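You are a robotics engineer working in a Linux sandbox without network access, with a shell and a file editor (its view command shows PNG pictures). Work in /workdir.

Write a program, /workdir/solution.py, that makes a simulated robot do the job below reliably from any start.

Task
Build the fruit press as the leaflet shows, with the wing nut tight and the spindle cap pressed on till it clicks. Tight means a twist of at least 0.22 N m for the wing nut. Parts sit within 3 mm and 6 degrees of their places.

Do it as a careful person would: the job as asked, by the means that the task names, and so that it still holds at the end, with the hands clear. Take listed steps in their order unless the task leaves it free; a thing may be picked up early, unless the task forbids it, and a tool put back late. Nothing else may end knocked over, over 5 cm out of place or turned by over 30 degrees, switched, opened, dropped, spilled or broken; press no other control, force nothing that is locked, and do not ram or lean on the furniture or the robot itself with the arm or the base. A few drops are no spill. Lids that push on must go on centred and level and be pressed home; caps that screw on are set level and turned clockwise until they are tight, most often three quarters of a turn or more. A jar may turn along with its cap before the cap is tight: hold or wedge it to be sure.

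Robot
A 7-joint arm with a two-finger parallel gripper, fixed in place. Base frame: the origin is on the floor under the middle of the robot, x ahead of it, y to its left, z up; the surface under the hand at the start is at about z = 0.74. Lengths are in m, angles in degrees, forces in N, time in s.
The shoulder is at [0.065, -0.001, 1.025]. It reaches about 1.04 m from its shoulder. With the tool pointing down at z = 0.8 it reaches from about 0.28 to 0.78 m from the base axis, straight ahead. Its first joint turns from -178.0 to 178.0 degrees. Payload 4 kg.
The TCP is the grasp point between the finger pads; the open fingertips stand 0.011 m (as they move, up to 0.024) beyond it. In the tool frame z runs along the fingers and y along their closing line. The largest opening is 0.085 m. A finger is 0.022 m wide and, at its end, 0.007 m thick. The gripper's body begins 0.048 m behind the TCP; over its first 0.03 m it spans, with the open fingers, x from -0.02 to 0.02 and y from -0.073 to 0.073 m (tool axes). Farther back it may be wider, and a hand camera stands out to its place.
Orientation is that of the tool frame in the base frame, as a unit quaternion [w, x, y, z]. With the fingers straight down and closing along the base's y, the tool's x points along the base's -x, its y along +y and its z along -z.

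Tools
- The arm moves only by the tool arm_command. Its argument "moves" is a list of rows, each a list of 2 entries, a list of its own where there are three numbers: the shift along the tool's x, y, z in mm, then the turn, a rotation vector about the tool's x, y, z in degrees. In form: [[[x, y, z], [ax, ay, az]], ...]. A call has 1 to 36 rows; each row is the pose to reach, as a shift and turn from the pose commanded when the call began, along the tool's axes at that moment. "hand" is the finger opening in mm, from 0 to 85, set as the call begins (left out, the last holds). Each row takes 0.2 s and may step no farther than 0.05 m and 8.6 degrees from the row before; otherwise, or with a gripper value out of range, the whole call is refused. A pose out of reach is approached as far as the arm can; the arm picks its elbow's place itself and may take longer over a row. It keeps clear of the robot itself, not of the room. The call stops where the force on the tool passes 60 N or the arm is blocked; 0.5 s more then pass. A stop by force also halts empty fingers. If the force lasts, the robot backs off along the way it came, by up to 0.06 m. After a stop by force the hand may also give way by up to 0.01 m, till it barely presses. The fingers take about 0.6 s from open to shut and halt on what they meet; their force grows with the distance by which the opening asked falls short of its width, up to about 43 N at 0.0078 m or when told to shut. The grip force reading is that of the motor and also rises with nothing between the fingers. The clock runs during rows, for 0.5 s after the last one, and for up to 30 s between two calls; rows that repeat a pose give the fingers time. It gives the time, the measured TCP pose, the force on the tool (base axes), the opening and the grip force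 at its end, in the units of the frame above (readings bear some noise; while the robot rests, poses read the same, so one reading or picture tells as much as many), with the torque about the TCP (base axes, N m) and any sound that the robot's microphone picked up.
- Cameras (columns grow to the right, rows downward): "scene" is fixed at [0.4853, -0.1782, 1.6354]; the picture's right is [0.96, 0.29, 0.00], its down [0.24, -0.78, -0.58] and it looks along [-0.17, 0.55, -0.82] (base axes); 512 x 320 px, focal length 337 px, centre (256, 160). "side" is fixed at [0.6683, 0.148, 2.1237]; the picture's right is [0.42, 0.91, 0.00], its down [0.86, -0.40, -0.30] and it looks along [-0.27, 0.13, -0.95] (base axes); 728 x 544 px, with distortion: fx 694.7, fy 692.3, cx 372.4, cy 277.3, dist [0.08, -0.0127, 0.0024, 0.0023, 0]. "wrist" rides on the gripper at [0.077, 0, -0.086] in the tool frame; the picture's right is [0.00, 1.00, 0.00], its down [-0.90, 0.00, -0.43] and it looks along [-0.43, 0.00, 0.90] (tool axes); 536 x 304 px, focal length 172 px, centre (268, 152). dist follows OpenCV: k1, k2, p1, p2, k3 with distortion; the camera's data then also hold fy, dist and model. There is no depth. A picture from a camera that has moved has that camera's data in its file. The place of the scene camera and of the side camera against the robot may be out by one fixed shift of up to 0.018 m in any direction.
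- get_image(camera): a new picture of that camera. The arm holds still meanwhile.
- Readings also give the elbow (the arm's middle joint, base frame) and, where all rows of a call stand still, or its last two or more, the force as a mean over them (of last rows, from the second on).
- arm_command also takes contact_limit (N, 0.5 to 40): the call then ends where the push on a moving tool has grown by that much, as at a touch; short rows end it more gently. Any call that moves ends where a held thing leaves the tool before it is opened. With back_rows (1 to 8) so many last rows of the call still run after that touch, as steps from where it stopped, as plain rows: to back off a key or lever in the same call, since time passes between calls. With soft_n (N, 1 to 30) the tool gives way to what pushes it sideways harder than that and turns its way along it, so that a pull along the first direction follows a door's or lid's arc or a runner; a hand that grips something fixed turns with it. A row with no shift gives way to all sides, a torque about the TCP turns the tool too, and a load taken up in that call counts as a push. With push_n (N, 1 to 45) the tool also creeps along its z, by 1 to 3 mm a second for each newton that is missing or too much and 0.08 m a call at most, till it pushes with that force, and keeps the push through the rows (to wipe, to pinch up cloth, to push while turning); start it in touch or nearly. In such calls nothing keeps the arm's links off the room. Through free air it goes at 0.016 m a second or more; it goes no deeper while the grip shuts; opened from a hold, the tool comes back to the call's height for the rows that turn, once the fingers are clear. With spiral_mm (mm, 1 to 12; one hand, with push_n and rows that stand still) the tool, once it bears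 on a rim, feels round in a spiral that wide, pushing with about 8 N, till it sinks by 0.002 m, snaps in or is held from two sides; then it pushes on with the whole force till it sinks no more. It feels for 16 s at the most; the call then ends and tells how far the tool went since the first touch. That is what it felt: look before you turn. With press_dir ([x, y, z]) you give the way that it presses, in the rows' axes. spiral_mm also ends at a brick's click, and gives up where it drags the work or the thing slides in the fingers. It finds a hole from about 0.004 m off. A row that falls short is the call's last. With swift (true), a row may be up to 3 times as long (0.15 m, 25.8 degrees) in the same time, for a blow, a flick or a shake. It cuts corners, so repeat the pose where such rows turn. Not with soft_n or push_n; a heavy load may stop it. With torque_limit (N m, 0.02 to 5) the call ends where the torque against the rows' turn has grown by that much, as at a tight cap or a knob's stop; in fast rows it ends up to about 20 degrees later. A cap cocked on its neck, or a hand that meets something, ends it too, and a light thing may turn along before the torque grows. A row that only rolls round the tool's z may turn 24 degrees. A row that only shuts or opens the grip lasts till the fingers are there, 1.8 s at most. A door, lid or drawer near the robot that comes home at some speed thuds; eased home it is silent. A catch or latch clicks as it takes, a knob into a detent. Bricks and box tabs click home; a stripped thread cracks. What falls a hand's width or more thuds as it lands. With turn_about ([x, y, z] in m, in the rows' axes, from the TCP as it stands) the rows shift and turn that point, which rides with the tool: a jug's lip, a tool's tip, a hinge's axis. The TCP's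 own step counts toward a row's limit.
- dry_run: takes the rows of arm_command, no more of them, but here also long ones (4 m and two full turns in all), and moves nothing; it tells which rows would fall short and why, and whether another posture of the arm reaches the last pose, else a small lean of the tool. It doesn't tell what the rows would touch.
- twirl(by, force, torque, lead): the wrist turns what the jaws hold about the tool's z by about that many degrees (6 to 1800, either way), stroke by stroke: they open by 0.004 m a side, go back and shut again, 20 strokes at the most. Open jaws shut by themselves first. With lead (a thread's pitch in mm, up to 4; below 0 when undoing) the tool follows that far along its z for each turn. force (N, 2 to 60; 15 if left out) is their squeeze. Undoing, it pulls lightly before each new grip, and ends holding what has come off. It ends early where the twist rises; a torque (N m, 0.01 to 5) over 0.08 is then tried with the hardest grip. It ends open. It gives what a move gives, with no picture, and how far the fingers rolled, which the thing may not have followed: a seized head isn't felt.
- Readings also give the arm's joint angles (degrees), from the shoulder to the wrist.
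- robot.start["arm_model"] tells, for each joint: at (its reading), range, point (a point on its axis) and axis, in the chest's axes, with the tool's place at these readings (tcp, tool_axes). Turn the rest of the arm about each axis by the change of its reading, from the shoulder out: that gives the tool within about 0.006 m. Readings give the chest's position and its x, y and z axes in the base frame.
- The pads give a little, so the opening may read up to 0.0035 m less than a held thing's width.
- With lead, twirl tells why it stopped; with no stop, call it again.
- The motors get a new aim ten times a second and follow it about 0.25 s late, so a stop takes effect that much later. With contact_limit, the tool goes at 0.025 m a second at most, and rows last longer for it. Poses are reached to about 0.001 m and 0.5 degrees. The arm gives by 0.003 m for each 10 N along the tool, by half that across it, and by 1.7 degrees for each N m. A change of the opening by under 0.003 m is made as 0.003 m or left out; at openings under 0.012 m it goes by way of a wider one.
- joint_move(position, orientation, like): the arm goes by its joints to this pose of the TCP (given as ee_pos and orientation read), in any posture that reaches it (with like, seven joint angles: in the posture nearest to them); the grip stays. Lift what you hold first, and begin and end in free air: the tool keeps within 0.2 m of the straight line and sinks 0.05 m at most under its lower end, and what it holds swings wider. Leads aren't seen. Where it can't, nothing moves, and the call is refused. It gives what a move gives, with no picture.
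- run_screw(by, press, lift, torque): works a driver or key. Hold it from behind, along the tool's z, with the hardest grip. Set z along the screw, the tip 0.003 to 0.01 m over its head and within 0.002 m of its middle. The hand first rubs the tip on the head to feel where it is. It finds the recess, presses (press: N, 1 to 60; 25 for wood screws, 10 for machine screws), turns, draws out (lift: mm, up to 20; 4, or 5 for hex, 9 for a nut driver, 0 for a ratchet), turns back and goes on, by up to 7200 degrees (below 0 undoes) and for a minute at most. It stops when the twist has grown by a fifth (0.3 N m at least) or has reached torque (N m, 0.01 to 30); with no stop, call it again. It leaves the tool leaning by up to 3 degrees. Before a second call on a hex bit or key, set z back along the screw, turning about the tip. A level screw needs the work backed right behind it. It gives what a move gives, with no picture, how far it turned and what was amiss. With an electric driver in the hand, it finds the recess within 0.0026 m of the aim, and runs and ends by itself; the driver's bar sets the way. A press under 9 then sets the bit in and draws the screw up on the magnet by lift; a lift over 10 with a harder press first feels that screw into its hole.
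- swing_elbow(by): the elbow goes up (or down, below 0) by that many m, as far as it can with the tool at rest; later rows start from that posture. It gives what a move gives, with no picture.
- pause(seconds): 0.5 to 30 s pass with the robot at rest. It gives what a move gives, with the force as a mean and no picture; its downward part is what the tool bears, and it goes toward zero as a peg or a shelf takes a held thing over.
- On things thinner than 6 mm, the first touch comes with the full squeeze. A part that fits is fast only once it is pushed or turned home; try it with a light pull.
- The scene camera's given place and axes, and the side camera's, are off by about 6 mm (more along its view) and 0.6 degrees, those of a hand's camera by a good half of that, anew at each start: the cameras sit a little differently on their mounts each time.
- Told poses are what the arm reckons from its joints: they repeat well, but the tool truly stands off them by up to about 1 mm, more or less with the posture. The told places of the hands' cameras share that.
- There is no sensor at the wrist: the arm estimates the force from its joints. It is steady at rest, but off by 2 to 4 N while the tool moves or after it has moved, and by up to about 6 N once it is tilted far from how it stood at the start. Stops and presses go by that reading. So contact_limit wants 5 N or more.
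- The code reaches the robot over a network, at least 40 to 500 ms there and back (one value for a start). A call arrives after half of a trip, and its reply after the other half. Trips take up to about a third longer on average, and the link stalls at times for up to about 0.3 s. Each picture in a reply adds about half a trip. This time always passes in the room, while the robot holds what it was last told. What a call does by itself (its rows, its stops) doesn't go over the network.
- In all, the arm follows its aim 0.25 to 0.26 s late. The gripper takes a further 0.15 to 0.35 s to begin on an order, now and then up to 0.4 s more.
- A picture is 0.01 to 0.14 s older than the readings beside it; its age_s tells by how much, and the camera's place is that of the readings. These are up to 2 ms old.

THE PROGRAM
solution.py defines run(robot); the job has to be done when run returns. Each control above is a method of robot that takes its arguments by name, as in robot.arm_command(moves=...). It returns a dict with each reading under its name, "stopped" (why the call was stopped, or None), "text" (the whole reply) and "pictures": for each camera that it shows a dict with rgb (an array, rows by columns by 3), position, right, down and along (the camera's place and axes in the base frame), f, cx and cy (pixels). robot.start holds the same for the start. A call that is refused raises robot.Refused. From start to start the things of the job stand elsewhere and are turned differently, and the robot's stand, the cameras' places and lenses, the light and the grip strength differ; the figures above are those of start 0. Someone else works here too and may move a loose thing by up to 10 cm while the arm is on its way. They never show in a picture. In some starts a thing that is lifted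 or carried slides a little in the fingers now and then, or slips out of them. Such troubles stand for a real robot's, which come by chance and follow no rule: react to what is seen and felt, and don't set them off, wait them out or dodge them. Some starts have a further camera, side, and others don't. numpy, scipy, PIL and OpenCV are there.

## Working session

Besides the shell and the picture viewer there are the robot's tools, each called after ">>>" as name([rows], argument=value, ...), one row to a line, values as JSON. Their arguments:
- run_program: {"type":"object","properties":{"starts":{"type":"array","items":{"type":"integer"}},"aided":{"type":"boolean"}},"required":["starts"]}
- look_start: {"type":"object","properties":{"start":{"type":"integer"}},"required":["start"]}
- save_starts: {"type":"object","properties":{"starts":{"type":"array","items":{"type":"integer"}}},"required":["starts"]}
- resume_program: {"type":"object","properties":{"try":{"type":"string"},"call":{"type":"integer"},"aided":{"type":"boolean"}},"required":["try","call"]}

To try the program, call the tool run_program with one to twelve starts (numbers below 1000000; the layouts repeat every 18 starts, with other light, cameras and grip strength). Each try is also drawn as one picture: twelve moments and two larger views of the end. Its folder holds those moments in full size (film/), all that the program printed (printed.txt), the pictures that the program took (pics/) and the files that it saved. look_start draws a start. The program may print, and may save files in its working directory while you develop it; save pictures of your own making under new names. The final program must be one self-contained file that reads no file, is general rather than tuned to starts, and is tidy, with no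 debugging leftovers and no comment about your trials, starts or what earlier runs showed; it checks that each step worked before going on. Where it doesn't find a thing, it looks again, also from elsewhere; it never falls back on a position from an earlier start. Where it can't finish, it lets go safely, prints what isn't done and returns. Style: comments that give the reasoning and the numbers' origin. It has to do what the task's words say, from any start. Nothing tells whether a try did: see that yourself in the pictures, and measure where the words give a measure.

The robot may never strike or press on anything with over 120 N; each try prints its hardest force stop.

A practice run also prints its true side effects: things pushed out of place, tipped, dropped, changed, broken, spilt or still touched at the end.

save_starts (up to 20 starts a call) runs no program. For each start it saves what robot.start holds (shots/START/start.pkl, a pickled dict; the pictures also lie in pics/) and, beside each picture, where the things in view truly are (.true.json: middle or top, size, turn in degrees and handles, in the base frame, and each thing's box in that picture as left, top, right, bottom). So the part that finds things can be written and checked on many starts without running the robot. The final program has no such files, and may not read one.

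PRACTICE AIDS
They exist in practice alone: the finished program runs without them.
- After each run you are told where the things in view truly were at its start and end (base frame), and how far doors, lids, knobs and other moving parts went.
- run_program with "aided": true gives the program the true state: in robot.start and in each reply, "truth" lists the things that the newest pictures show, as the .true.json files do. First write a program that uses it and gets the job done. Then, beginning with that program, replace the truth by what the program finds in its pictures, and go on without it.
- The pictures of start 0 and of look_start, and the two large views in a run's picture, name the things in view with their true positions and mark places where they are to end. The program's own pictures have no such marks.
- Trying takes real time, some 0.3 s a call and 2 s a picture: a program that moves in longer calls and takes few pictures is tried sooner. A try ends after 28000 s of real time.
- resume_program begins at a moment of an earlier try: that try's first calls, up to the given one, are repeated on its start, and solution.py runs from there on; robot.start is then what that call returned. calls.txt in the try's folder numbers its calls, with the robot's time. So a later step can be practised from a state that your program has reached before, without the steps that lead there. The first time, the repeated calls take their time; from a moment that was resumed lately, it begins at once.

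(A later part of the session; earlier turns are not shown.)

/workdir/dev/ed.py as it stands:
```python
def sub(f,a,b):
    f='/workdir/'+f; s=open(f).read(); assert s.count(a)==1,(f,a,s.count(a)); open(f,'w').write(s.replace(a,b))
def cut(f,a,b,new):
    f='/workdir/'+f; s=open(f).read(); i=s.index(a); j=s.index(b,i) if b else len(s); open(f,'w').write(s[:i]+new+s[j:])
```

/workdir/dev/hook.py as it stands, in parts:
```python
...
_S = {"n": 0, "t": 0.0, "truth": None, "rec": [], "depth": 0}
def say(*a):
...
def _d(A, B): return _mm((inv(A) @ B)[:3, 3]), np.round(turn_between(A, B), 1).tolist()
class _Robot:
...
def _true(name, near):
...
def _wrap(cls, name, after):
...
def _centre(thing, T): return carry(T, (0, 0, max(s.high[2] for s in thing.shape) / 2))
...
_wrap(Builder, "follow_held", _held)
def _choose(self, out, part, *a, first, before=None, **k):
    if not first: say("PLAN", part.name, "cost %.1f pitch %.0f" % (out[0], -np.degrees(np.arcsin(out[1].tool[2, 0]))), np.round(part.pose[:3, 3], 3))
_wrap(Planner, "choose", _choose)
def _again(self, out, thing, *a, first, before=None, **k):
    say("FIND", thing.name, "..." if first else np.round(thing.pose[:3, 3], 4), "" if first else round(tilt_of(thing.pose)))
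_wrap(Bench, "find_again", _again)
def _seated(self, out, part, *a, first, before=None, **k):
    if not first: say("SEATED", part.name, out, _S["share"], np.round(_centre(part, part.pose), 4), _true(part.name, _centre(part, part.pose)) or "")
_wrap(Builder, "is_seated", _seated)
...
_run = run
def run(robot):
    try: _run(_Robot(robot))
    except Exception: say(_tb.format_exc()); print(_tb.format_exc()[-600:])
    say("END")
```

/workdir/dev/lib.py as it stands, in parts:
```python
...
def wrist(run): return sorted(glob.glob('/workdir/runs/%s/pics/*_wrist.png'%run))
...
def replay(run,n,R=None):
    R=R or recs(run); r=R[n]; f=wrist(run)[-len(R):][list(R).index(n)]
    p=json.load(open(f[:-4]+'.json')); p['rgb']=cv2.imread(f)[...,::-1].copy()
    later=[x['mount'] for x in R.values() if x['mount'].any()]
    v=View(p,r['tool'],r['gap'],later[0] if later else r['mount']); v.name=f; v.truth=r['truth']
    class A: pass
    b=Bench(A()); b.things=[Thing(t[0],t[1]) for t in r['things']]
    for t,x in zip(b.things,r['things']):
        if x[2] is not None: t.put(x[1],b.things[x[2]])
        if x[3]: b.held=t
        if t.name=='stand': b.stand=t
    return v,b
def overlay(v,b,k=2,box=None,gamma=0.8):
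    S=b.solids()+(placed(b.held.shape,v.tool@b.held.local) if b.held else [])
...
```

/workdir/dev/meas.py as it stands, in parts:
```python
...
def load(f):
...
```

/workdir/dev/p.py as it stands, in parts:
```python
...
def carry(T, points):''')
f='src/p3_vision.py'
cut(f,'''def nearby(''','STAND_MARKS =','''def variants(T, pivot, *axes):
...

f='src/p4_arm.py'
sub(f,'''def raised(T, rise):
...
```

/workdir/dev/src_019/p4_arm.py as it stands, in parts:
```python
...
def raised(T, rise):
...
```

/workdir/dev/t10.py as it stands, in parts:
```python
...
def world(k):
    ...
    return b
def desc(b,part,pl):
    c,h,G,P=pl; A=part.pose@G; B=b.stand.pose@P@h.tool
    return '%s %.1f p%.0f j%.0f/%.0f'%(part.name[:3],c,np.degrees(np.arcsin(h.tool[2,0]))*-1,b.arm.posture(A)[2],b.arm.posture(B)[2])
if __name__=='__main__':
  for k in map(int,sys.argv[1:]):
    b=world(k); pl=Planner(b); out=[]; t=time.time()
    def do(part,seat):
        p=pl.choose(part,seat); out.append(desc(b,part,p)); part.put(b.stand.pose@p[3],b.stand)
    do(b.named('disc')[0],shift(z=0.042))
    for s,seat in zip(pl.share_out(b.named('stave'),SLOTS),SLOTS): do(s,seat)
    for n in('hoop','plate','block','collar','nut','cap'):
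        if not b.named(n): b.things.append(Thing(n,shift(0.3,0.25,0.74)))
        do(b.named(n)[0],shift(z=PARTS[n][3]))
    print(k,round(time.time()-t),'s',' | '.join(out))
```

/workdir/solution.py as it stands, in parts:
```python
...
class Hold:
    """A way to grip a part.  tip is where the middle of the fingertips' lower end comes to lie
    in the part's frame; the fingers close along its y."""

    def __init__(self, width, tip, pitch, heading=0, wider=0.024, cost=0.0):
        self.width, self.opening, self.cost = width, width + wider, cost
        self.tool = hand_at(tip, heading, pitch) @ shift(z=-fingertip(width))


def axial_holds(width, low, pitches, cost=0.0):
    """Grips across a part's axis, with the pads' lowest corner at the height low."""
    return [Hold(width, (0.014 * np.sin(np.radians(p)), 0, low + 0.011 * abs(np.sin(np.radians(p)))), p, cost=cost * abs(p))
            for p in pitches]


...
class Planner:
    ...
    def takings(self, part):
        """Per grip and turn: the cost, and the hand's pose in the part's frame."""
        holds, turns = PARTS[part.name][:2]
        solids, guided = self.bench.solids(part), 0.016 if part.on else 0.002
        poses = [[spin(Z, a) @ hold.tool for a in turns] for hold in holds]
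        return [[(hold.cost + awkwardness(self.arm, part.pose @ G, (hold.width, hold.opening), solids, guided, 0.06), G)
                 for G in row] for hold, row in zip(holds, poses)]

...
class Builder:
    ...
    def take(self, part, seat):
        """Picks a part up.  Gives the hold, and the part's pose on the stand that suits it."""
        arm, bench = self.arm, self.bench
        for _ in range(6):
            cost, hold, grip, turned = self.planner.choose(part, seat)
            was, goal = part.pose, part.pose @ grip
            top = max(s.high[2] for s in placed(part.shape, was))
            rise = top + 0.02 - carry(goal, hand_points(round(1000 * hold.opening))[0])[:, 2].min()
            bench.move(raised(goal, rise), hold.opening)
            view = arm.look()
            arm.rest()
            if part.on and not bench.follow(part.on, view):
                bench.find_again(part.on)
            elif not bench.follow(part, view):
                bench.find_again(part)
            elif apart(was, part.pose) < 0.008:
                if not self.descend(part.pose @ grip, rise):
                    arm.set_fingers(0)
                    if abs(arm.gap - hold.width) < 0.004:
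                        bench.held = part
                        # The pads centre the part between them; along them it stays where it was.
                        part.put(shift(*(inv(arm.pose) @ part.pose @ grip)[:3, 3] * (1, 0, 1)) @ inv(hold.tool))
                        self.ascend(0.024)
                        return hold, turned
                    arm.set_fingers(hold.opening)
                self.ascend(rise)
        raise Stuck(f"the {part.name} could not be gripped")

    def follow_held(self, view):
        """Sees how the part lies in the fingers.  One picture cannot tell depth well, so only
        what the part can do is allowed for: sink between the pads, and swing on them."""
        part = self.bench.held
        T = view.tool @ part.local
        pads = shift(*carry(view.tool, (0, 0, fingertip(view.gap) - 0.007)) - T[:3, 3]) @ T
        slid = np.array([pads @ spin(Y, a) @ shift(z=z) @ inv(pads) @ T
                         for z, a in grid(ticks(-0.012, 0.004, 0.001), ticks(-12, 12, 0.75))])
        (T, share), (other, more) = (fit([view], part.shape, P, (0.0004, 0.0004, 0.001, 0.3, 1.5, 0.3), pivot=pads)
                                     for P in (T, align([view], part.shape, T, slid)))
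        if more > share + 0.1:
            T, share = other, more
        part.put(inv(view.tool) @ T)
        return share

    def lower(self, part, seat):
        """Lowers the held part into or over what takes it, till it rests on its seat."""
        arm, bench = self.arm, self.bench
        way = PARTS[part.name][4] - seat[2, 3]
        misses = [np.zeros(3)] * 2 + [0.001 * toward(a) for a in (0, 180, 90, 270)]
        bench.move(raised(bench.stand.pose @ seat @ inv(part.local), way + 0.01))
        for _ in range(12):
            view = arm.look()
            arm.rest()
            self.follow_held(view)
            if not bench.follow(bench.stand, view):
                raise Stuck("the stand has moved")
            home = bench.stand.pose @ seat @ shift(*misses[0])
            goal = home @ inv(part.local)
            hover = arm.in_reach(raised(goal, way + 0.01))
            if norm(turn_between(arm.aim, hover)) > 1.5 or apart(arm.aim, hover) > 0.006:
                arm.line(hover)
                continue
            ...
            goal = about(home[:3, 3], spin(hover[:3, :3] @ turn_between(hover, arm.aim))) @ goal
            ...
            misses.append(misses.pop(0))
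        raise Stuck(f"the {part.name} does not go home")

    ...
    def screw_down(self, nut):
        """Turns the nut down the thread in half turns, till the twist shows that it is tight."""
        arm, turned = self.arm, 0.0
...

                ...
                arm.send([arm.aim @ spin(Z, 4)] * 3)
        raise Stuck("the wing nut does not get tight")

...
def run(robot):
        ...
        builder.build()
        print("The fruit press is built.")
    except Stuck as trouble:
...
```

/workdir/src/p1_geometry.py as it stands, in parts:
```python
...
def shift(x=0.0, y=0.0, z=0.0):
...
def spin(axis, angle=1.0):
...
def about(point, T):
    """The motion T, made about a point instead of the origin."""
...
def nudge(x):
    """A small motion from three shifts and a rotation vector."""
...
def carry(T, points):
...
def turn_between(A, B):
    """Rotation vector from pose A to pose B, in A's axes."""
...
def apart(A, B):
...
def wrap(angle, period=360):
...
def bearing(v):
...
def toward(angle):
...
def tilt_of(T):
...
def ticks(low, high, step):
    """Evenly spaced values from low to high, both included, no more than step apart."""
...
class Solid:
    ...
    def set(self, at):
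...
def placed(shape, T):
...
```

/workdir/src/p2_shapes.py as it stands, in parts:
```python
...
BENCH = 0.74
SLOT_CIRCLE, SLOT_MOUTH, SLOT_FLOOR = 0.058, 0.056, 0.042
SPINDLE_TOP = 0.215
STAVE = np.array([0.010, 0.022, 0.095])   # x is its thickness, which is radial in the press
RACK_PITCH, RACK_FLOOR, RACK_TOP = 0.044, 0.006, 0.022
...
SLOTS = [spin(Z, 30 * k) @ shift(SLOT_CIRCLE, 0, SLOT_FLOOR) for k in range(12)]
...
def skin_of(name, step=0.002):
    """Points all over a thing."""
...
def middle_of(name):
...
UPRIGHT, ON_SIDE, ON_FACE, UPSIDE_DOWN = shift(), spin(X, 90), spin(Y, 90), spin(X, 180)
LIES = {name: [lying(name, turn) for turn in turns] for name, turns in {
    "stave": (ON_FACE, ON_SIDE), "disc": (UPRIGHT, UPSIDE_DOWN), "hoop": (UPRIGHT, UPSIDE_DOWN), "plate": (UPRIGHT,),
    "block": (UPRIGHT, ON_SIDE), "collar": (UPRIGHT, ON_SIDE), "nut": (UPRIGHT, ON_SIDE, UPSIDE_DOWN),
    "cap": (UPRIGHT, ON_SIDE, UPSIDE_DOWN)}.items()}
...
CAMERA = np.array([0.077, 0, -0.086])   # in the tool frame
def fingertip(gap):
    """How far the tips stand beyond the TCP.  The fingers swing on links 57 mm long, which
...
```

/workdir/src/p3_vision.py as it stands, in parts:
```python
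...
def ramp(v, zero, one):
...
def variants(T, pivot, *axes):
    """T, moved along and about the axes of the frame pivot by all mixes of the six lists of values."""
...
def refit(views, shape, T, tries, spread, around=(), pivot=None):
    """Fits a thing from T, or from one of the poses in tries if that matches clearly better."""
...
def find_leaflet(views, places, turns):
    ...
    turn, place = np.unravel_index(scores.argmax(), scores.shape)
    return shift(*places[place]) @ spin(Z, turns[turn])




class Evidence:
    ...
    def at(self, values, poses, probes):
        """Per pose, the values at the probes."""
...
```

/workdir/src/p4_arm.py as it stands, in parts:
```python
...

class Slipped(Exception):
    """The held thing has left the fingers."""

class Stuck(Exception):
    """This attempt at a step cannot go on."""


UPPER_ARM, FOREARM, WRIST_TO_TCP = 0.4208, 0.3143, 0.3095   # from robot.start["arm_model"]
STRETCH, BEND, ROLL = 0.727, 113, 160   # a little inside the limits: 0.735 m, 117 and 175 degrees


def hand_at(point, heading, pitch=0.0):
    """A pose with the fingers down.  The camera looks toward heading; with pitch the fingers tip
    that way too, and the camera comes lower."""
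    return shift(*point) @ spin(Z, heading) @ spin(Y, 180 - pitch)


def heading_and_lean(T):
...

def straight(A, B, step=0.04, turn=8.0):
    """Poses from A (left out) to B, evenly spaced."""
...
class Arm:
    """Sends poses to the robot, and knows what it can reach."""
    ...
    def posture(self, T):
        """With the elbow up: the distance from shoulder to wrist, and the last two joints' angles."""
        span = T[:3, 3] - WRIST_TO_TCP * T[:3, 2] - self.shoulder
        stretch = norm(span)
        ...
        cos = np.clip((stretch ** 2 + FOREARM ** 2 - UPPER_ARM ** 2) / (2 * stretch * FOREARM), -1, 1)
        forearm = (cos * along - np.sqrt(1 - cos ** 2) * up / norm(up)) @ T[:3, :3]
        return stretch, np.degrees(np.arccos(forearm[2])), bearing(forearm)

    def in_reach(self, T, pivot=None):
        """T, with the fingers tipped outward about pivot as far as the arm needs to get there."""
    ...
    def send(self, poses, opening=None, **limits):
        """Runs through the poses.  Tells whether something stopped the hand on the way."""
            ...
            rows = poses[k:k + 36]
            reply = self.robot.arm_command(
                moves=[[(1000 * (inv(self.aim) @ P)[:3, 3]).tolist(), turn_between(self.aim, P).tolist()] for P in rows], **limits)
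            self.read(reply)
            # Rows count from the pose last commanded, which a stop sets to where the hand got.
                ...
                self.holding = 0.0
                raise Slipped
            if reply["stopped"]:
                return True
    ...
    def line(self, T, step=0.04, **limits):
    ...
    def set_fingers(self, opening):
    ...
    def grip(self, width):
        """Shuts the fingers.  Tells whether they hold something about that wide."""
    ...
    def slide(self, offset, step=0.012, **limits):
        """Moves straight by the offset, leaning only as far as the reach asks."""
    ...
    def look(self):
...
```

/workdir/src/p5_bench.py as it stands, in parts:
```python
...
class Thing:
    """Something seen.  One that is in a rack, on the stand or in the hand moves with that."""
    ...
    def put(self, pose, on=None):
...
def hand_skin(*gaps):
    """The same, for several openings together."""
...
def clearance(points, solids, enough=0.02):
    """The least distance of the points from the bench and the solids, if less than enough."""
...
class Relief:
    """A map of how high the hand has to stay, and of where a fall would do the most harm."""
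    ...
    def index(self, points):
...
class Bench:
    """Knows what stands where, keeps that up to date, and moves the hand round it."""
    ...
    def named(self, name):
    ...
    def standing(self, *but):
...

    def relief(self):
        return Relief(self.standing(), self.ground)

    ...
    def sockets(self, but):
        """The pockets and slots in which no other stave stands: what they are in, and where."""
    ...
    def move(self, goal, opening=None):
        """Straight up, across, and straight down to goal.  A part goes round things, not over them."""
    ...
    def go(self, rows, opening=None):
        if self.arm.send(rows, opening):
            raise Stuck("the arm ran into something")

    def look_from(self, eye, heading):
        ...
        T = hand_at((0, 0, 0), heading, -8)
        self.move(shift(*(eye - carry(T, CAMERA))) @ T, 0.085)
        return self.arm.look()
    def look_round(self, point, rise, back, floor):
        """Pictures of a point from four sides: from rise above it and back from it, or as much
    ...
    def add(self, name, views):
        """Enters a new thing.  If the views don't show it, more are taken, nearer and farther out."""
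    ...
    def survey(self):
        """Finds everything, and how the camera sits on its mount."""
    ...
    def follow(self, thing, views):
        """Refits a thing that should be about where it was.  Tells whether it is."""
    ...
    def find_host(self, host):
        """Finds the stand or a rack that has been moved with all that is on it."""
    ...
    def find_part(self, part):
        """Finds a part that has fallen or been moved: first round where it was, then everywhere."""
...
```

```bash
cd /workdir; cat > src/p6_plan.py <<'EOF'
# ------------------------------------------------------------------------------- choosing grips

class Hold(NamedTuple):
    """A way to grip a part."""
    tool: np.ndarray   # the hand's pose in the part's frame
    width: float
    opening: float
    cost: float


def hold_at(width, tip, pitch, heading=0, wider=0.024, cost=0.0):
    """The grip in which the middle of the fingertips' end comes to lie at tip."""
    return Hold(hand_at(tip, heading, pitch) @ shift(z=-fingertip(width)), width, width + wider, cost)


def axial_holds(width, low, pitches, cost=0.0):
    """Grips across a part's axis, with the pads' lowest corner at the height low."""
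    return [hold_at(width, (0.014 * sin, 0, low + 0.011 * abs(sin)), p, cost=cost * abs(p))
            for p, sin in zip(pitches, np.sin(np.radians(pitches)))]


def stave_holds():
    """The staves stand under 6 mm apart on the inside, so the pads keep to their outer 7 mm.
    The steep pitches, with the hand outside the basket, suit a stave that lies on the bench."""
    return [hold_at(0.022, (0.011 * np.cos(np.radians(p)) - 0.002 + max(0, 0.0002 * p), 0, 0.081), p * side, 90 - 90 * side, 0.014, 0.06 * abs(p))
            for side in (1, -1) for p in (-65, -55, -45, -24, -18, -14, -10, -5, 0, 5, 10, 14, 18, 24)]


def hoop_holds():
    """The hoop is wider than the hand opens, so it is taken by its wall."""
    pitches = (-28, -20, -10, 0, 10, 20, 28)
    return [hold_at(0.016, (0.008 * sin, y, 0.004 + 0.011 * abs(sin)), p, wider=0.02, cost=0.01 * abs(p))
            for y in (-0.0605, 0.0605) for p, sin in zip(pitches, np.sin(np.radians(pitches)))]


def pinches(width, *points, heading=0):
    """Grips from all round a closing line through each point.  Where there is no room for the
    middle of the pads, their end or a corner has to do."""
    pads = (0, 0.009, 0), (0, 0.004, 1), (0.007, 0.004, 1.5), (-0.007, 0.004, 1.5), (0.008, 0.0025, 2.5), (-0.008, 0.0025, 2.5)
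    return [Hold(hand_at(point, heading, pitch) @ shift(side, 0, depth - fingertip(width)), width, min(width + 0.012, 0.085), cost)
            for point in points for pitch in range(-180, 180, 10) for side, depth, cost in pads]


def on_axis(*heights):
    return [height * Z for height in heights]


def either_end(name):
    return UPRIGHT, about(middle_of(name), UPSIDE_DOWN)


ANY_WAY, BOTH_WAYS = np.arange(0, 360, 15), (0, 180)


class Part(NamedTuple):
    low: float                     # the height of its underside in the press
    holds: list                    # grips that suit its place there
    pinches: list                  # grips to stand it up again after a fall
    turns: tuple = ANY_WAY         # turns about its axis that leave it looking the same
    flips: tuple = (UPRIGHT,)      # the same for turning it over
    seated: tuple = ANY_WAY        # the turns that it may have in the press
    entry: float = SPINDLE_TOP     # the height at which it meets what it goes into or over
    driven: float = 0.0            # the last stretch, which it has to be screwed or pressed down
    release: float = 0.012         # how much the fingers open to let go in the press


# In the leaflet's order.  The spindle stands far out of the disc and plate, so the hand takes
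# them aslant, beside it.
PARTS = {
    "disc": Part(0.042, axial_holds(0.024, 0.006, (38, 45), 0.1), pinches(0.024, *on_axis(0.015))),
    "stave": Part(SLOT_FLOOR, stave_holds(),
                  pinches(0.022, *on_axis(0.085, 0.068, 0.048)) + pinches(0.010, *on_axis(0.085, 0.068, 0.048), heading=90),
                  BOTH_WAYS, either_end("stave"), (0,), SLOT_MOUTH, release=0.002),
    "hoop": Part(0.124, hoop_holds(), pinches(0.016, (0, 0.0605, 0.012), (0, -0.0605, 0.012)), entry=0.137, release=0.008),
    "plate": Part(0.066, axial_holds(0.024, 0.062, (30, 38, 45), 0.05), pinches(0.024, *on_axis(0.072, 0.05))),
    "block": Part(0.151, axial_holds(0.032, 0.003, (-20, -10, -5, 0, 5, 10, 20), 0.03),
                  pinches(0.032, (0, 0, 0.01), (0.028, 0, 0.01), (-0.028, 0, 0.01)) + pinches(0.080, (0, 0, 0.01), heading=90),
                  BOTH_WAYS, either_end("block"), BOTH_WAYS),
    "collar": Part(0.171, axial_holds(0.032, 0.002, (-10, 0, 10, 20), 0.05), pinches(0.032, *on_axis(0.005)), flips=either_end("collar")),
    "nut": Part(0.181, axial_holds(0.024, 0.0025, (0,)),
                pinches(0.024, *on_axis(0.008)) + pinches(0.058, *on_axis(0.018), heading=90) + pinches(0.007, (0.022, 0, 0.017), (-0.022, 0, 0.017)),
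                BOTH_WAYS, driven=0.010),
    "cap": Part(0.205, axial_holds(0.021, 0.0025, (-10, 0, 10, 20), 0.05), pinches(0.021, *on_axis(0.008)), driven=0.0015),
}


class Place(NamedTuple):
    """Where a part is to be put."""
    host: Thing                  # the stand or a rack; None for the bare bench
    seat: np.ndarray             # the part's pose in the host's frame
    guided: float = 0.0          # how far it goes into or over the host
    release: float = 0.012
    cost: float = 0.0
    tipped: np.ndarray = UPRIGHT   # how it stands on an edge, against its seat, when it is let go

    @property
    def pose(self):
        return self.seat if self.host is None else self.host.pose @ self.seat


class Plan(NamedTuple):
    cost: float
    hold: Hold = None
    same: np.ndarray = None   # which of its like-looking poses the part is taken to be in
    place: Place = None


HOPELESS = 40   # costs: 0 is comfortable; from 10 on, the hand brushes something or the arm falls short


def strain(arm, T, guided, rise):
    """The cost of the arm's posture, for coming down to T from rise above it.  Over the last
    stretch, guided long, the part cannot lean."""
    def lean(P):
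        return norm(turn_between(P, arm.in_reach(P)))

    slant, list_ = 180 - tilt_of(T), abs(np.degrees(np.arcsin(T[2, 1])))
    if slant > 80 or list_ > 50:
        return HOPELESS
    _, bend, roll = arm.posture(T)
    cost = 0.08 * max(0, slant - 45) + 0.05 * list_ + 0.5 * max(0, abs(roll) - ROLL + 10)
    cost += 0.3 * max(0, 25 - bend) + max(0, 12 - bend)   # a straight wrist swings wildly
    cost += 40 * max(0, 0.28 - norm((T[:3, 3] - WRIST_TO_TCP * T[:3, 2] - arm.shoulder)[:2]))   # so does one near the base
    return cost if cost > HOPELESS else cost + 4 * lean(T) + 1.5 * lean(raised(T, guided)) + 0.02 * lean(raised(T, rise))


def crowding(arm, T, gaps, solids, rise, own=()):
    """The cost of the lack of room for the hand on that way, with the fingers at either of the
    gaps.  At the last gap they must also pass the solids own."""
    if carry(T, np.vstack(hand_skin(gaps[0])))[:, 2].min() < BENCH - 0.001:
        return HOPELESS
    path = [arm.in_reach(backed(T, z)) for z in ticks(0, rise, 0.02)]
    ends, rest = (np.vstack([carry(P, points) for P in path]) for points in hand_skin(*gaps))
    cost = (np.interp(clearance(ends, solids, 0.008), (-0.003, -0.001, 0, 0.008), (40, 10, 1.5, 0))
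            + np.interp(clearance(rest, solids), (-0.003, 0.002, 0.005, 0.02), (60, 10, 2, 0)))
    if own and cost < HOPELESS:
        passing = np.vstack([carry(P, points) for P in path for points in hand_skin(gaps[-1])])
        cost += HOPELESS * ramp(-clearance(passing, own, 0.001), 0, 0.002)
    return cost


class Planner:
    """Chooses how to take a part so that the same grip also suits where it goes."""

    def __init__(self, bench):
        self.bench, self.arm = bench, bench.arm
        self.failed = []   # poses of the hand in which a grip went wrong

    def takings(self, part, hold, solids):
        """The ways to take a part with that hold."""
        kind, own = PARTS[part.name], placed(part.shape, part.pose)
        if part.on is self.bench.stand:   # there is little room in the press
            hold = hold._replace(opening=hold.width + kind.release + 0.002)
        for same in (flip @ spin(Z, a) for flip in kind.flips for a in kind.turns):
            T = part.pose @ same @ hold.tool
            cost = hold.cost + strain(self.arm, T, 0.016 if part.on else 0.002, 0.06)
            if cost < HOPELESS:
                cost += crowding(self.arm, T, (hold.width, hold.opening), solids, 0.06, own)
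                cost += 4 * sum(apart(T, P) < 0.012 and norm(turn_between(T, P)) < 14 for P in self.failed)
            yield Plan(cost, hold, same)

    def placing(self, hold, place, solids, limit=HOPELESS):
        """The cost of putting a part there with that hold; exact only if it is under limit."""
        T, rise = place.pose @ place.tipped @ hold.tool, max(0.04, place.guided + 0.02)
        cost = place.cost + strain(self.arm, T, place.guided, rise)
        return cost if cost >= limit else cost + crowding(self.arm, T, (hold.width + place.release,), solids, rise)

    def cheapest(self, part, holds, places):
        """The best plan to bring a part to one of the places."""
        best, solids, known = Plan(HOPELESS), self.bench.solids(part), {}
        for cost, hold, same, _ in sorted((plan for hold in holds for plan in self.takings(part, hold, solids)), key=first):
            if cost >= best.cost:
                break
            begin = self.arm.posture(part.pose @ same @ hold.tool)[2]
            for place in (p for p in places if cost + p.cost < best.cost):
                key = id(hold), id(place)
                if key not in known:
                    known[key] = self.placing(hold, place, solids, best.cost - cost), self.arm.posture(place.pose @ hold.tool)[2]
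                more, end = known[key]
                # Of equally good ways, take the one with the least rolling of the wrist.
                best = min(best, Plan(cost + more + abs(begin - end) / 400 + abs(begin - self.arm.roll) / 1000, hold, same, place), key=first)
        return best

    def seats(self, name, seat):
        kind = PARTS[name]
        return [Place(self.bench.stand, raised(seat, kind.driven) @ spin(Z, a), kind.entry - kind.low - kind.driven, kind.release)
                for a in kind.seated]

    def rests(self, part):
        """Places to put a part down: a stave in a free pocket, and any part on the open bench."""
        name, relief, places = part.name, self.bench.relief(part), []
        for host, seat in self.bench.sockets(part) if name == "stave" else ():
            top = carry(host.pose @ seat, STAVE * Z)
            if host.name == "rack":   # far pockets are hard to take from again
                cost = 3 * norm(top - part.middle) + 40 * max(0, norm(top[:2]) - 0.65)
                places += [Place(host, seat @ spin(Z, a), RACK_TOP - RACK_FLOOR, cost=cost) for a in BOTH_WAYS]
        skin = skin_of(name)
        spots = np.array([radius * toward(a) + BENCH * Z for radius in ticks(0.42, 0.62, 0.02) for a in range(0, 100, 3)])
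        room = relief.room[relief.index(spots)] - norm((skin - middle_of(name))[:, :2], axis=1).max()
        costs = np.interp(room, (0.005, 0.02, 0.08), (HOPELESS, 3, 0)) + 3 * norm(spots - part.middle, axis=1)
        # An upright part may be let go a little tipped, as it then falls onto its foot.
        turns = [spin(axis, a) for axis in (X, Y) for a in (20, -20)]
        tips = [about(skin[carry(turn, skin)[:, 2].argmin()], turn) for turn in turns]
        for _ in range(3):
            spot, cost = spots[costs.argmin()], costs.min()
            costs[norm(spots - spot, axis=1) < 0.07] = HOPELESS
            for lie in LIES[name]:
                for a in range(0, 360, 30):
                    # On its side it takes one more grip, which is easiest with the hand leaning sideways.
                    more = tilt_of(lie) / 7.5 + 4 * abs((spin(Z, a) @ lie)[0, 2])
                    seat = shift(*spot) @ spin(Z, bearing(spot) + a) @ lie
                    places.append(Place(None, seat, cost=cost + more))
                    places += [Place(None, seat, cost=cost + 4, tipped=tip) for tip in tips if tilt_of(lie) < 1]
        return sorted(places, key=lambda place: place.cost)

    def choose(self, part, seat):
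        """A plan that brings a part to its seat or, if no grip will do that, to where one does."""
        kind, seats, solids = PARTS[part.name], self.seats(part.name, seat), self.bench.solids(part)
        plan = self.cheapest(part, kind.holds, seats)
        if plan.cost > 10:
            least = min(self.placing(hold, place, solids) for hold in kind.holds for place in seats)
            if plan.cost > least + 10:
                detour = self.cheapest(part, kind.pinches + kind.holds, self.rests(part))
                if detour.hold and (detour.cost + least + 4 < plan.cost or not plan.hold):
                    return detour
        if not plan.hold:
            raise Stuck(f"the hand cannot get at the {part.name}")
        return plan

    def aside(self, part):
        """Where to put the part that is in the hand."""
        hold, solids = Hold(inv(part.local), self.arm.gap, self.arm.gap, 0), self.bench.solids()
        return min(self.rests(part), key=lambda place: self.placing(hold, place, solids))

    def way_out(self, part):
        """The level shift that brings a fallen part out from under things, so that it can rise."""
        skin, solids = part.skin(0.005), self.bench.solids(part)
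        allowed = min(0, clearance(skin, solids)) - 0.001
        for offset in (reach * toward(a) for reach in ticks(0, 0.12, 0.015) for a in range(0, 360, 30)):
            way = [s * offset + 0.003 * Z for s in ticks(0, 1, 0.125)] + [offset + z * Z for z in ticks(0.003, 0.06, 0.006)]
            if clearance(np.vstack([skin + step for step in way]), solids, 0.001) > allowed:
                return offset + 0.008 * np.sign(norm(offset)) * offset / (norm(offset) + 1e-9)
        return np.zeros(3)

    def share_out(self, staves):
        """A stave for each slot.  Far staves need a leaning hand, which not all slots allow."""
        holds, solids = PARTS["stave"].holds, self.bench.solids()
        places = [self.seats("stave", slot)[0] for slot in SLOTS]
        takes = np.array([[min(plan.cost for plan in self.takings(stave, hold, others)) for hold in holds]
                          for stave in staves for others in [self.bench.solids(stave)]])
        puts = np.array([[self.placing(hold, place, solids) for hold in holds] for place in places])
        ways = np.array([[apart(place.pose, stave.pose) for stave in staves] for place in places])
        return [staves[k] for k in linear_sum_assignment((puts[:, None] + takes).min(2) + 3 * ways)[1]]


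EOF
cat > src/p7_job.py <<'EOF'
# ------------------------------------------------------------------------------------- the work

TOUCH = 9          # N; well over the 2 to 4 N by which the force reading wanders
THREAD = 0.00175   # the spindle's pitch
TIGHT = 0.4        # N m; 0.22 is asked, and the reading may be out by 0.1


class Builder:
    def __init__(self, robot):
        self.arm = Arm(robot)
        self.bench = Bench(self.arm)
        self.planner = Planner(self.bench)
        self.fastened, self.done = [], []

    def descend(self, T, rise):
        """Comes down to T from rise above it.  Tells whether a touch ended that early."""
        path = [self.arm.in_reach(backed(T, z)) for z in ticks(rise, 0, 0.005)]
        return self.arm.send(straight(self.arm.aim, path[0], 0.005) + path[1:], contact_limit=TOUCH)

    def ascend(self, rise):
        self.arm.slide((backed(self.arm.aim, rise) - self.arm.aim)[:3, 3])

    def check(self, thing, views):
        """Makes sure that a thing, and what it is on, are about where they were."""
        if thing.on:
            self.check(thing.on, views)
        if not self.bench.follow(thing, views):
            thing.lost = True
            raise Missed(f"the {thing.name} is not where it should be")

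    # Taking

    def take(self, part, plan):
        """Looks at a part once more from close by, and grips it."""
        arm, hold, was = self.arm, plan.hold, part.middle
        goal = part.pose @ plan.same @ hold.tool
        rise = part.skin()[:, 2].max() + 0.02 - carry(goal, hand_skin(hold.opening)[0])[:, 2].min()
        self.bench.move(backed(goal, rise), hold.opening)
        self.check(part, [arm.look()])
        arm.rest()
        if norm(part.middle - was) > 0.008:
            raise Missed(f"the {part.name} has moved")
        goal = part.pose @ plan.same @ hold.tool
        blocked = self.descend(goal, rise) and apart(arm.pose, goal) > 0.002
        if blocked or not arm.grip(hold.width):
            self.planner.failed.append(goal)
            arm.set_fingers(hold.opening)
            self.ascend(rise)
            raise Missed(f"the {part.name} could not be gripped")
        # The pads centre and square the part between them; along them it stays as it was.
        off = np.r_[(inv(arm.pose) @ goal)[:3, 3], turn_between(arm.pose, goal)] * (1, 0, 1, 0, 1, 0)
        part.put(arm.pose @ nudge(off) @ inv(hold.tool), on=arm)

    def lift(self, part, socketed):
        """Draws a part out of its socket, or else out from under things and off the bench."""
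        if socketed:
            return self.arm.slide(0.024 * part.pose[:3, 2])
        offset = self.planner.way_out(part)
        if offset.any():
            self.arm.slide(offset + 0.003 * Z, contact_limit=TOUCH)
        self.arm.slide(0.024 * Z)

    def follow_held(self, view):
        """Sees how the part lies in the fingers.  One picture cannot tell depth well, so only
        what the part can do is allowed for: sink between the pads, and swing on them."""
        part = self.bench.held
        pads = shift(*carry(view.tool, (0, 0, fingertip(view.gap) - 0.007)))
        closing, up = view.tool[:3, 1], upward(view.tool)
        pads[:3, :3] = np.c_[np.cross(closing, up), closing, up]
        tries = variants(part.pose, pads, 0, 0, ticks(-0.012, 0.004, 0.001), 0, ticks(-12, 12, 0.75), 0)
        T, share = refit([view], part.shape, part.pose, tries, (0.0004, 0.0004, 0.001, 0.3, 1.5, 0.3), pivot=pads)
        part.put(T, on=self.arm)
        return share

    # Putting

    def lower(self, part, place):
        """Lowers the held part into or over what takes it, till it rests on its seat."""
        arm, rise = self.arm, place.guided + 0.01
        aims = [np.zeros(3)] * 2 + [0.001 * toward(a) for a in (0, 180, 90, 270)]
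        self.bench.move(raised(place.pose @ place.tipped @ inv(part.local), rise))
        for _ in range(12):
            view = arm.look()
            arm.rest()
            self.follow_held(view)
            if place.host:
                self.check(place.host, [view])
            home = place.pose @ place.tipped @ shift(*aims[0])
            goal = home @ inv(part.local)
            hover = arm.in_reach(raised(goal, rise))
            if norm(turn_between(arm.aim, hover)) > 1.5 or apart(arm.aim, hover) > 0.006:
                arm.line(hover)
                continue
            # Each turn of the hand brings a new error of its own, so a small one is left as it is.
            goal = about(home[:3, 3], spin(hover[:3, :3] @ turn_between(hover, arm.aim))) @ goal
            self.descend(raised(goal, -0.003), rise - 0.001)
            short = (part.pose - home)[2, 3]
            if short < (0.003 if place.guided < 0.01 else 0.004) + 0.004 * (place.host is None):
                return
            self.ascend(rise - short)
            aims.append(aims.pop(0))
        raise Missed(f"the {part.name} does not go home")

    def let_go(self, part, place):
        self.arm.set_fingers(self.arm.gap + place.release)
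        part.put(place.pose, on=place.host)
        self.ascend(place.guided + 0.02)

    def screw_down(self, nut):
        """Turns the nut down the thread in half turns, till the twist shows that it is tight."""
        arm, turned, width = self.arm, 0.0, self.arm.gap
        axis = self.bench.stand.pose[:3, 3]
        # The last turn is made slowly, since a stop by torque comes late.
        free = 360 * (nut.pose[2, 3] - axis[2] - PARTS["nut"].low) / THREAD - 300

        def upright(turn, sink=0.0):
            return hand_at((*axis[:2], arm.pose[2, 3] - sink), heading_and_lean(arm.pose)[0] - turn)

        def turn(angle, step, **limits):
            start, before = arm.aim, heading_and_lean(arm.pose)[0]
            stopped = arm.send([start @ spin(Z, a) @ shift(z=THREAD * max(a, 0) / 360) for a in ticks(0, angle, step)[1:]], **limits)
            return stopped, (before - heading_and_lean(arm.pose)[0] + 90) % 360 - 90

        def regrip():
            arm.set_fingers(0.07)   # wide enough to pass the wings
            nut.put(nut.pose, on=self.bench.stand)
            arm.rest()
            back = upright(-180)
            turn(-180, 23)
            arm.line(back)
            if not arm.grip(width):
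                nut.lost = True
                raise Missed("the wing nut could not be gripped again")

        arm.line(upright(0, 0.001))
        for _ in range(40):
            if arm.roll < -20:
                regrip()
            nut.put(nut.pose, on=arm)
            stopped, angle = turn(min(180, arm.roll + ROLL), 20 if turned < free else 8, torque_limit=0.3)
            turned += angle
            for _ in range(8 if stopped else 0):
                if abs(arm.torque[2]) > TIGHT:
                    return
                arm.send([arm.aim @ spin(Z, 4)] * 3)
        raise Stuck("the wing nut does not get tight")

    def press_on(self):
        """Presses the cap down in small steps till it clicks, which takes about 13 N."""
        arm = self.arm
        for _ in range(10):
            if "snap" in arm.heard or arm.force[2] > 32:
                break
            arm.send([raised(arm.aim, -0.0015)] * 2)
        arm.line(raised(arm.pose, 0.001))
        # Without a click, a light pull tells whether it is fast.
        if "snap" not in arm.heard and not arm.slide(0.006 * Z, 0.001, contact_limit=6):
            raise Missed("the cap does not click on")

    def carry_out(self, part, plan):
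        """Brings a part to the planned place.  In the press, it is fastened and looked at."""
        arm, stand, place, source = self.arm, self.bench.stand, plan.place, part.on
        self.take(part, plan)
        arm.heard = ""
        if not (part.name == "nut" and source is stand):   # it may be on the thread already
            self.lift(part, source is not None)
            self.lower(part, place)
        if place.host is not stand:
            return self.let_go(part, place)
        if part.name == "nut":
            self.screw_down(part)
            place = place._replace(seat=spin(Z, bearing((inv(stand.pose) @ part.pose)[:3, 0])) @ shift(z=place.seat[2, 3]))
        elif part.name == "cap":
            self.press_on()
        self.fastened.append(part)
        self.let_go(part, place._replace(seat=raised(place.seat, -PARTS[part.name].driven)))
        if part.name != "stave":
            self.bench.move(hand_at(carry(stand.pose, (SPINDLE_TOP + 0.04) * Z), heading_and_lean(arm.pose)[0]), 0.085)
        self.check(part, [arm.look()])

    def is_seated(self, part, seat):
        """Well inside the 3 mm and 6 degrees allowed.  A stave that leans more would stop the hoop."""
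        if part.on is not self.bench.stand or PARTS[part.name].driven and part not in self.fastened:
            return False
        askew = abs(wrap(bearing(part.local[:3, 0]), 180)) if part.name == "block" else 0
        return apart(part.local, seat) < 0.0025 and tilt_of(part.local) < 2.3 and askew < 3

    def fit_part(self, part, seat):
        """Does whatever is next, as things stand, till the part is seen in its seat."""
        arm, bench, trouble = self.arm, self.bench, f"the {part.name} does not stay in its place"
        for _ in range(24):
            try:
                hosts = [t for t in bench.things if t.lost and t.name not in PARTS]
                if hosts:
                    bench.find_host(hosts[0])
                elif part is bench.held:
                    self.put_aside(part)
                elif part.lost:
                    bench.find_part(part)
                elif self.is_seated(part, seat):
                    return
                else:
                    self.carry_out(part, self.planner.choose(part, seat))
            except Slipped:
                trouble = f"the {part.name} keeps slipping"
                part.put(part.pose)
                part.lost = True
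                arm.rest()
                arm.set_fingers(arm.gap + 0.004)
            except Missed as why:
                trouble = why
        raise Stuck(trouble)

    def put_aside(self, part):
        place = self.planner.aside(part)
        self.lower(part, place)
        self.let_go(part, place)

    def build(self):
        bench = self.bench
        bench.survey()
        for name, kind in PARTS.items():
            if name == "stave":
                jobs = list(zip(self.planner.share_out(bench.named(name)), SLOTS))
            else:
                jobs = [(bench.named(name)[0], shift(z=kind.low))]
            for part, seat in jobs:
                self.fit_part(part, seat)
            if name == "stave":   # a later one may have nudged an earlier one
                views = bench.look_round(carry(bench.stand.pose, SPINDLE_TOP * Z), 0.035, 0, BENCH)
                for part, seat in jobs:
                    part.lost = not bench.follow(part, views)
                    self.fit_part(part, seat)
            self.done.append(name)

    def leave(self):
        """Puts down what is still held, and takes the hand clear."""
        arm, part = self.arm, self.bench.held
        if part:
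            try:
                self.put_aside(part)
            except Stuck:
                arm.holding = 0.0
                arm.slide(-0.3 * Z, contact_limit=TOUCH)
                arm.set_fingers(arm.gap + 0.012)
        arm.slide(0.08 * Z)


def run(robot):
    builder = Builder(robot)
    try:
        builder.build()
        print("The fruit press is built.")
    except Stuck as trouble:
        print(f"Stopped, as {trouble}.  Not fitted:", ", ".join(name for name in PARTS if name not in builder.done))
    builder.leave()
EOF
cd dev; python3 - <<'EOF'
from ed import *
cut('src/p4_arm.py','class Slipped','UPPER_ARM','''class Stuck(Exception):
    """The work cannot go on."""


class Missed(Stuck):
    """This attempt at a step went wrong; another may do."""


class Slipped(Missed):
    """The held thing has left the fingers."""


''')
sub('src/p4_arm.py','''def straight(A, B,''','''def upward(T):
    """The steepest way up for the hand at T that has no part along the fingers' closing line."""
    up = Z - T[2, 1] * T[:3, 1]
    return up / norm(up)


def backed(T, rise):
    return shift(*rise * upward(T)) @ T


def straight(A, B,''')
sub('src/p4_arm.py','''        """With the elbow up: the distance from shoulder to wrist, and the last two joints' angles."""''','''        """With the elbow up: the distance from shoulder to wrist, and the last two joints' angles.
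        The bend counts as below 0 where the hand points up from the forearm."""''')
sub('src/p4_arm.py','''        forearm = (cos * along - np.sqrt(1 - cos ** 2) * up / norm(up)) @ T[:3, :3]
        return stretch, np.degrees(np.arccos(forearm[2])), bearing(forearm)
''','''        sin, up = np.sqrt(1 - cos ** 2), up / norm(up)
        forearm, above = (cos * along - sin * up) @ T[:3, :3], (sin * along + cos * up) @ T[:3, 2]
        return stretch, np.degrees(np.arccos(forearm[2])) * (-1 if above > 0.1 else 1), bearing(forearm)
''')
sub('src/p4_arm.py','''            reply = self.robot.arm_command(
                moves=[[(1000 * (inv(self.aim) @ P)[:3, 3]).tolist(), turn_between(self.aim, P).tolist()] for P in rows], **limits)
''','''            moves = [[(1000 * (inv(self.aim) @ P)[:3, 3]).tolist(), turn_between(self.aim, P).tolist()] for P in rows]
            try:
                reply = self.robot.arm_command(moves=moves, **limits)
            except self.robot.Refused as why:
                raise Missed(f"the robot refused a move ({why})") from why
''')
sub('src/p4_arm.py','raise Slipped\n','raise Slipped("a part has slipped")\n')
sub('src/p5_bench.py','''    def relief(self):
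        return Relief(self.standing(), self.ground)''','''    def relief(self, *but):
        return Relief(self.standing(*but), self.ground)''')
sub('src/p5_bench.py','raise Stuck("the arm ran into something")','raise Missed("the arm ran into something")')
sub('src/p5_bench.py','''self.move(shift(*(eye - carry(T, CAMERA))) @ T, 0.085)''','''self.move(shift(*(eye - carry(T, CAMERA))) @ T, None if self.held else 0.085)''')
sub('src/p3_vision.py','''    return shift(*places[place]) @ spin(Z, turns[turn])



''','''    return shift(*places[place]) @ spin(Z, turns[turn])

''')
EOF
tail -c 200 ../src/p3_vision.py | cat -A | tail -3; tail -c 100 ../src/p5_bench.py | cat -A | tail -4
```

```text
.array([max(found, key=first)[1]] * 8), 0.002)]$
        found += [self.fit_level(T) for lie in LIES[self.name] for T in self.rough_poses(4, lie)]$
        return sorted(found, key=first, reverse=True)$
        finally:$
            self.things.append(part)$
$
$
```

```bash
cd /workdir; printf '\n\n\n' >> src/p3_vision.py; cd dev; python3 - <<'EOF'
from ed import *
f='src/p7_job.py'
sub(f,'self.fastened, self.done = [], []','self.fastened, self.done = set(), []')
sub(f,'''            return self.arm.slide(0.024 * part.pose[:3, 2])''','''            return self.arm.slide(0.024 * part.pose[:3, 2] * np.sign(part.pose[2, 2]))''')
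sub(f,'''if short < (0.003 if place.guided < 0.01 else 0.004) + 0.004 * (place.host is None):''','''if short < (0.004 if place.host else 0.008):''')
sub(f,'''            nut.put(nut.pose, on=self.bench.stand)
            arm.rest()''','''            arm.rest()''')
sub(f,'''            nut.put(nut.pose, on=arm)
''','')
sub(f,'''        if part.name == "nut":
            self.screw_down(part)
            place = place._replace(seat=spin(Z, bearing((inv(stand.pose) @ part.pose)[:3, 0])) @ shift(z=place.seat[2, 3]))
        elif part.name == "cap":
            self.press_on()
        self.fastened.append(part)
''','''        if part.name == "nut":
            part.put(part.pose, on=stand)   # the hand must not try to lift it any more
            self.screw_down(part)
        elif part.name == "cap":
            self.press_on()
        self.fastened.add(part)
''')
sub(f,'''        arm.heard = ""
''','''        arm.heard = ""
        self.fastened.discard(part)
''')
sub(f,'''            try:
                hosts = [t''','''            try:
                if arm.holding and not bench.held:
                    arm.set_fingers(arm.gap + 0.012)
                hosts = [t''')
sub(f,'''                for part, seat in jobs:
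                    part.lost = not bench.follow(part, views)
                    self.fit_part(part, seat)
''','''                for thing in [bench.stand] + bench.named(name):
                    thing.lost = not bench.follow(thing, views)
                for part, seat in jobs:
                    self.fit_part(part, seat)
''')
sub(f,'''                arm.slide(-0.3 * Z, contact_limit=TOUCH)
                arm.set_fingers(arm.gap + 0.012)
''','''                arm.slide(-0.3 * Z, contact_limit=TOUCH)
        arm.set_fingers(arm.gap + 0.012)
''')
f='src/p6_plan.py'
sub(f,'''        for offset in (reach * toward(a) for reach in ticks(0, 0.12, 0.015) for a in range(0, 360, 30)):
''','''        for offset in (reach * toward(a) for reach in ticks(0, 0.12, 0.02) for a in range(0, 360, 30)):
''')
sub(f,'''                return offset + 0.008 * np.sign(norm(offset)) * offset / (norm(offset) + 1e-9)''','''                return 1.2 * offset''')
sub(f,'slant, list_ =','slant, heel =');sub(f,'or list_ > 50','or heel > 50');sub(f,'0.05 * list_','0.05 * heel')
f='dev/hook.py'
sub(f,'''def _choose(self, out, part, *a, first, before=None, **k):
    if not first: say("PLAN", part.name, "cost %.1f pitch %.0f" % (out[0], -np.degrees(np.arcsin(out[1].tool[2, 0]))), np.round(part.pose[:3, 3], 3))
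''','''def _pitch(hold): return np.degrees(np.arctan2(-hold.tool[2, 0], -hold.tool[2, 2]))
def _choose(self, out, part, *a, first, before=None, **k):
    if first: return _time.process_time()
    T = part.pose @ out.same @ out.hold.tool
    say("PLAN", part.name, "cost %.1f pitch %.0f w %.0f slant %.0f" % (out.cost, _pitch(out.hold), 1000 * out.hold.width, 180 - tilt_of(T)), np.round(part.middle, 3),
        "->", out.place.host.name if out.place.host else "bench", np.round(out.place.pose[:3, 3], 3), "tilt %.0f" % tilt_of(out.place.pose @ out.place.tipped), "%.1fs" % (_time.process_time() - before))
''')
sub(f,'''    say("FIND", thing.name, "..." if first else np.round(thing.pose[:3, 3], 4), "" if first else round(tilt_of(thing.pose)))
_wrap(Bench, "find_again", _again)''','''    say("FIND", thing.name, "..." if first else "FOUND", np.round(thing.middle, 4), round(tilt_of(thing.pose)), "" if first else (thing.on.name if thing.on else None, _true(thing.name, thing.middle)))
_wrap(Bench, "find_part", _again)
_wrap(Bench, "find_host", _again)
def _guesses(self, out, part, views, near, reach, *a, first, before=None, **k):
    if first: return _time.process_time()
    say(" guesses", reach, [v.n for v in views], np.round(near, 3), [(round(float(s), 2), np.round(carry(T, middle_of(part.name)), 3).tolist(), round(tilt_of(T)), h.name if h else None) for s, T, h in out[:2]], "%.0fs" % (_time.process_time() - before))
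_wrap(Bench, "guesses", _guesses)
_init = Stuck.__init__
def _init2(self, *a):
    say("TROUBLE", type(self).__name__, *a); _init(self, *a)
Stuck.__init__ = _init2
def _lower(self, out, part, place, first, before=None):
    if not first: say(" lowered", part.name, "short %.1f" % (1000 * (part.pose - place.pose @ place.tipped)[2, 3]))
_wrap(Builder, "lower", _lower)
def _out(self, out, part, first, before=None):
    if not first and out.any(): say("WAYOUT", out)
_wrap(Planner, "way_out", _out)''')
sub(f,'''    if not first: say("SEATED", part.name, out, _S["share"], np.round(_centre(part, part.pose), 4), _true(part.name, _centre(part, part.pose)) or "")''',
 '''    if not first and part.on is self.bench.stand: say("SEATED" if out else "UNSEATED", part.name, _d(a[0], part.local))''')
sub(f,'''    try: _run(_Robot(robot))''','''    try: _run(_Robot(robot)); print("t %.0f" % _S["t"])''')
f='dev/lib.py'
sub(f,'''    class A: pass
    b=Bench(A());''','''    b=Bench(fakearm(run,v));''')
sub(f,'''        if x[3]: b.held=t
''','''        if x[3]: t.put(x[1],b.arm)
''')
sub(f,'''    return v,b
''','''    b.ground=np.vstack([carry(t[1],skin_of(t[0],0.02)) for t in next(x for x in R.values() if len(x['things'])>20)['things']]) if any(len(x['things'])>20 for x in R.values()) else b.ground
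    return v,b
def fakearm(run,v=None):
    class R: Refused=Exception
    k=int(str(run).split('start')[-1])%18
    r=R(); r.start=pickle.load(open('/workdir/shots/%d/start.pkl'%k,'rb')); a=Arm(r)
    if v is not None: a.pose=a.aim=v.tool; a.gap=v.gap; a.roll=a.posture(v.tool)[2]
    return a
''')
f='dev/t10.py'
cut(f,'def desc(',None,'''def desc(b,part,pl):
    A=part.pose@pl.same@pl.hold.tool; B=pl.place.pose@pl.place.tipped@pl.hold.tool; h=pl.hold
    return '%s %.1f p%.0f j%.0f/%.0f%s'%(part.name[:3],pl.cost,np.degrees(np.arctan2(-h.tool[2,0],-h.tool[2,2])),b.arm.posture(A)[2],b.arm.posture(B)[2],'' if pl.place.host is b.stand else ' DETOUR w%.0f s%.0f/%.0f %s t%.0f'%(h.width*1e3,180-tilt_of(A),180-tilt_of(B),pl.place.host.name if pl.place.host else 'bench',tilt_of(pl.place.pose@pl.place.tipped)))
if __name__=='__main__':
  for k in map(int,sys.argv[1:]):
    b=world(k); pl=Planner(b); out=[]; t=time.time()
    def do(part,seat):
        for _ in range(3):
            p=pl.choose(part,seat); out.append(desc(b,part,p)); part.put(p.place.pose,p.place.host)
            if part.on is b.stand: break
    do(b.named('disc')[0],shift(z=0.042))
    for s,seat in zip(pl.share_out(b.named('stave')),SLOTS): do(s,seat)
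    for n in('hoop','plate','block','collar','nut','cap'):
        if not b.named(n): b.things.append(Thing(n,shift(0.3,0.25,0.74)))
        do(b.named(n)[0],shift(z=PARTS[n].low))
    print(k,round(time.time()-t),'s',' | '.join(out))
''')
sub(f,'''    return b
''','''    b.ground=np.vstack([t.skin(0.02) for t in b.things])
    return b
''')
EOF
python3 t10.py 0 5 & python3 t10.py 11 2; wait
```

```text
11 14 s dis 5.5 p38 j36/67 | sta 2.6 p-10 j15/-10 | sta 4.2 p-10 j-30/21 | sta 3.1 p-5 j-30/48 | sta 1.8 p0 j149/75 | sta 2.3 p-10 j-28/-83 | sta 1.6 p0 j147/136 | sta 2.6 p-18 j-30/-18 | sta 1.8 p-5 j20/25 | sta 1.9 p-5 j18/59 | sta 1.9 p0 j14/-94 | sta 1.8 p0 j13/-65 | sta 3.2 p-5 j12/-38 | hoo 2.7 p-28 j81/81 | pla 2.7 p38 j85/83 | blo 2.5 p0 j85/-10 | col 1.6 p0 j-12/-10 | nut 2.6 p0 j134/140 | cap 2.1 p10 j47/121
2 15 s dis 5.5 p38 j37/64 | sta 0.5 p0 j17/-94 | sta 1.8 p0 j16/-65 | sta 2.4 p0 j15/-36 | sta 3.0 p-5 j15/-9 | sta 3.1 p-5 j-29/19 | sta 1.9 p0 j-29/46 | sta 1.8 p0 j148/74 | sta 1.7 p0 j146/104 | sta 1.6 p0 j144/136 | sta 2.2 p-10 j-29/-14 | sta 2.1 p-10 j15/28 | sta 1.9 p-5 j22/59 | hoo 2.7 p-28 j107/107 | pla 2.7 p38 j68/70 | blo 2.5 p0 j-55/-100 | col 1.5 p0 j85/80 | nut 2.6 p0 j134/140 | cap 2.1 p10 j47/120
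0 18 s dis 5.4 p38 j31/42 | sta 0.5 p0 j13/-98 | sta 1.8 p0 j12/-68 | sta 1.8 p0 j11/-40 | sta 1.8 p0 j-39/-13 | sta 1.8 p0 j-42/14 | sta 1.8 p0 j135/41 | sta 1.7 p0 j132/69 | sta 1.7 p0 j128/99 | sta 1.6 p0 j125/130 | sta 1.9 p-5 j23/-19 | sta 1.8 p-5 j20/20 | sta 1.9 p-5 j17/56 | hoo 2.7 p-28 j112/112 | pla 2.7 p38 j47/52 | blo 3.0 p-5 j1/80 | col 1.5 p0 j79/75 | nut 2.6 p0 j134/135 | cap 1.9 p-10 j141/140
5 12 s dis 5.5 p38 j35/71 | sta 0.5 p-5 j30/1 | sta 1.8 p-5 j27/37 | sta 1.9 p-5 j25/70 | sta 1.9 p0 j21/-83 | sta 3.4 p-5 j20/-56 | sta 4.2 p-10 j20/-29 | sta 4.1 p-10 j-23/1 | sta 3.7 p10 j-23/-149 | sta 3.2 p-5 j-23/58 | sta 2.0 p0 j-24/85 | sta 1.8 p5 j149/112 | sta 1.6 p0 j150/148 | hoo 2.7 p28 j119/129 | pla 2.7 p38 j97/98 | blo 2.4 p-5 j64/1 | col 2.1 p-10 j-5/1 | nut 4.5 p0 j134/136 | cap 2.1 p10 j47/117
```

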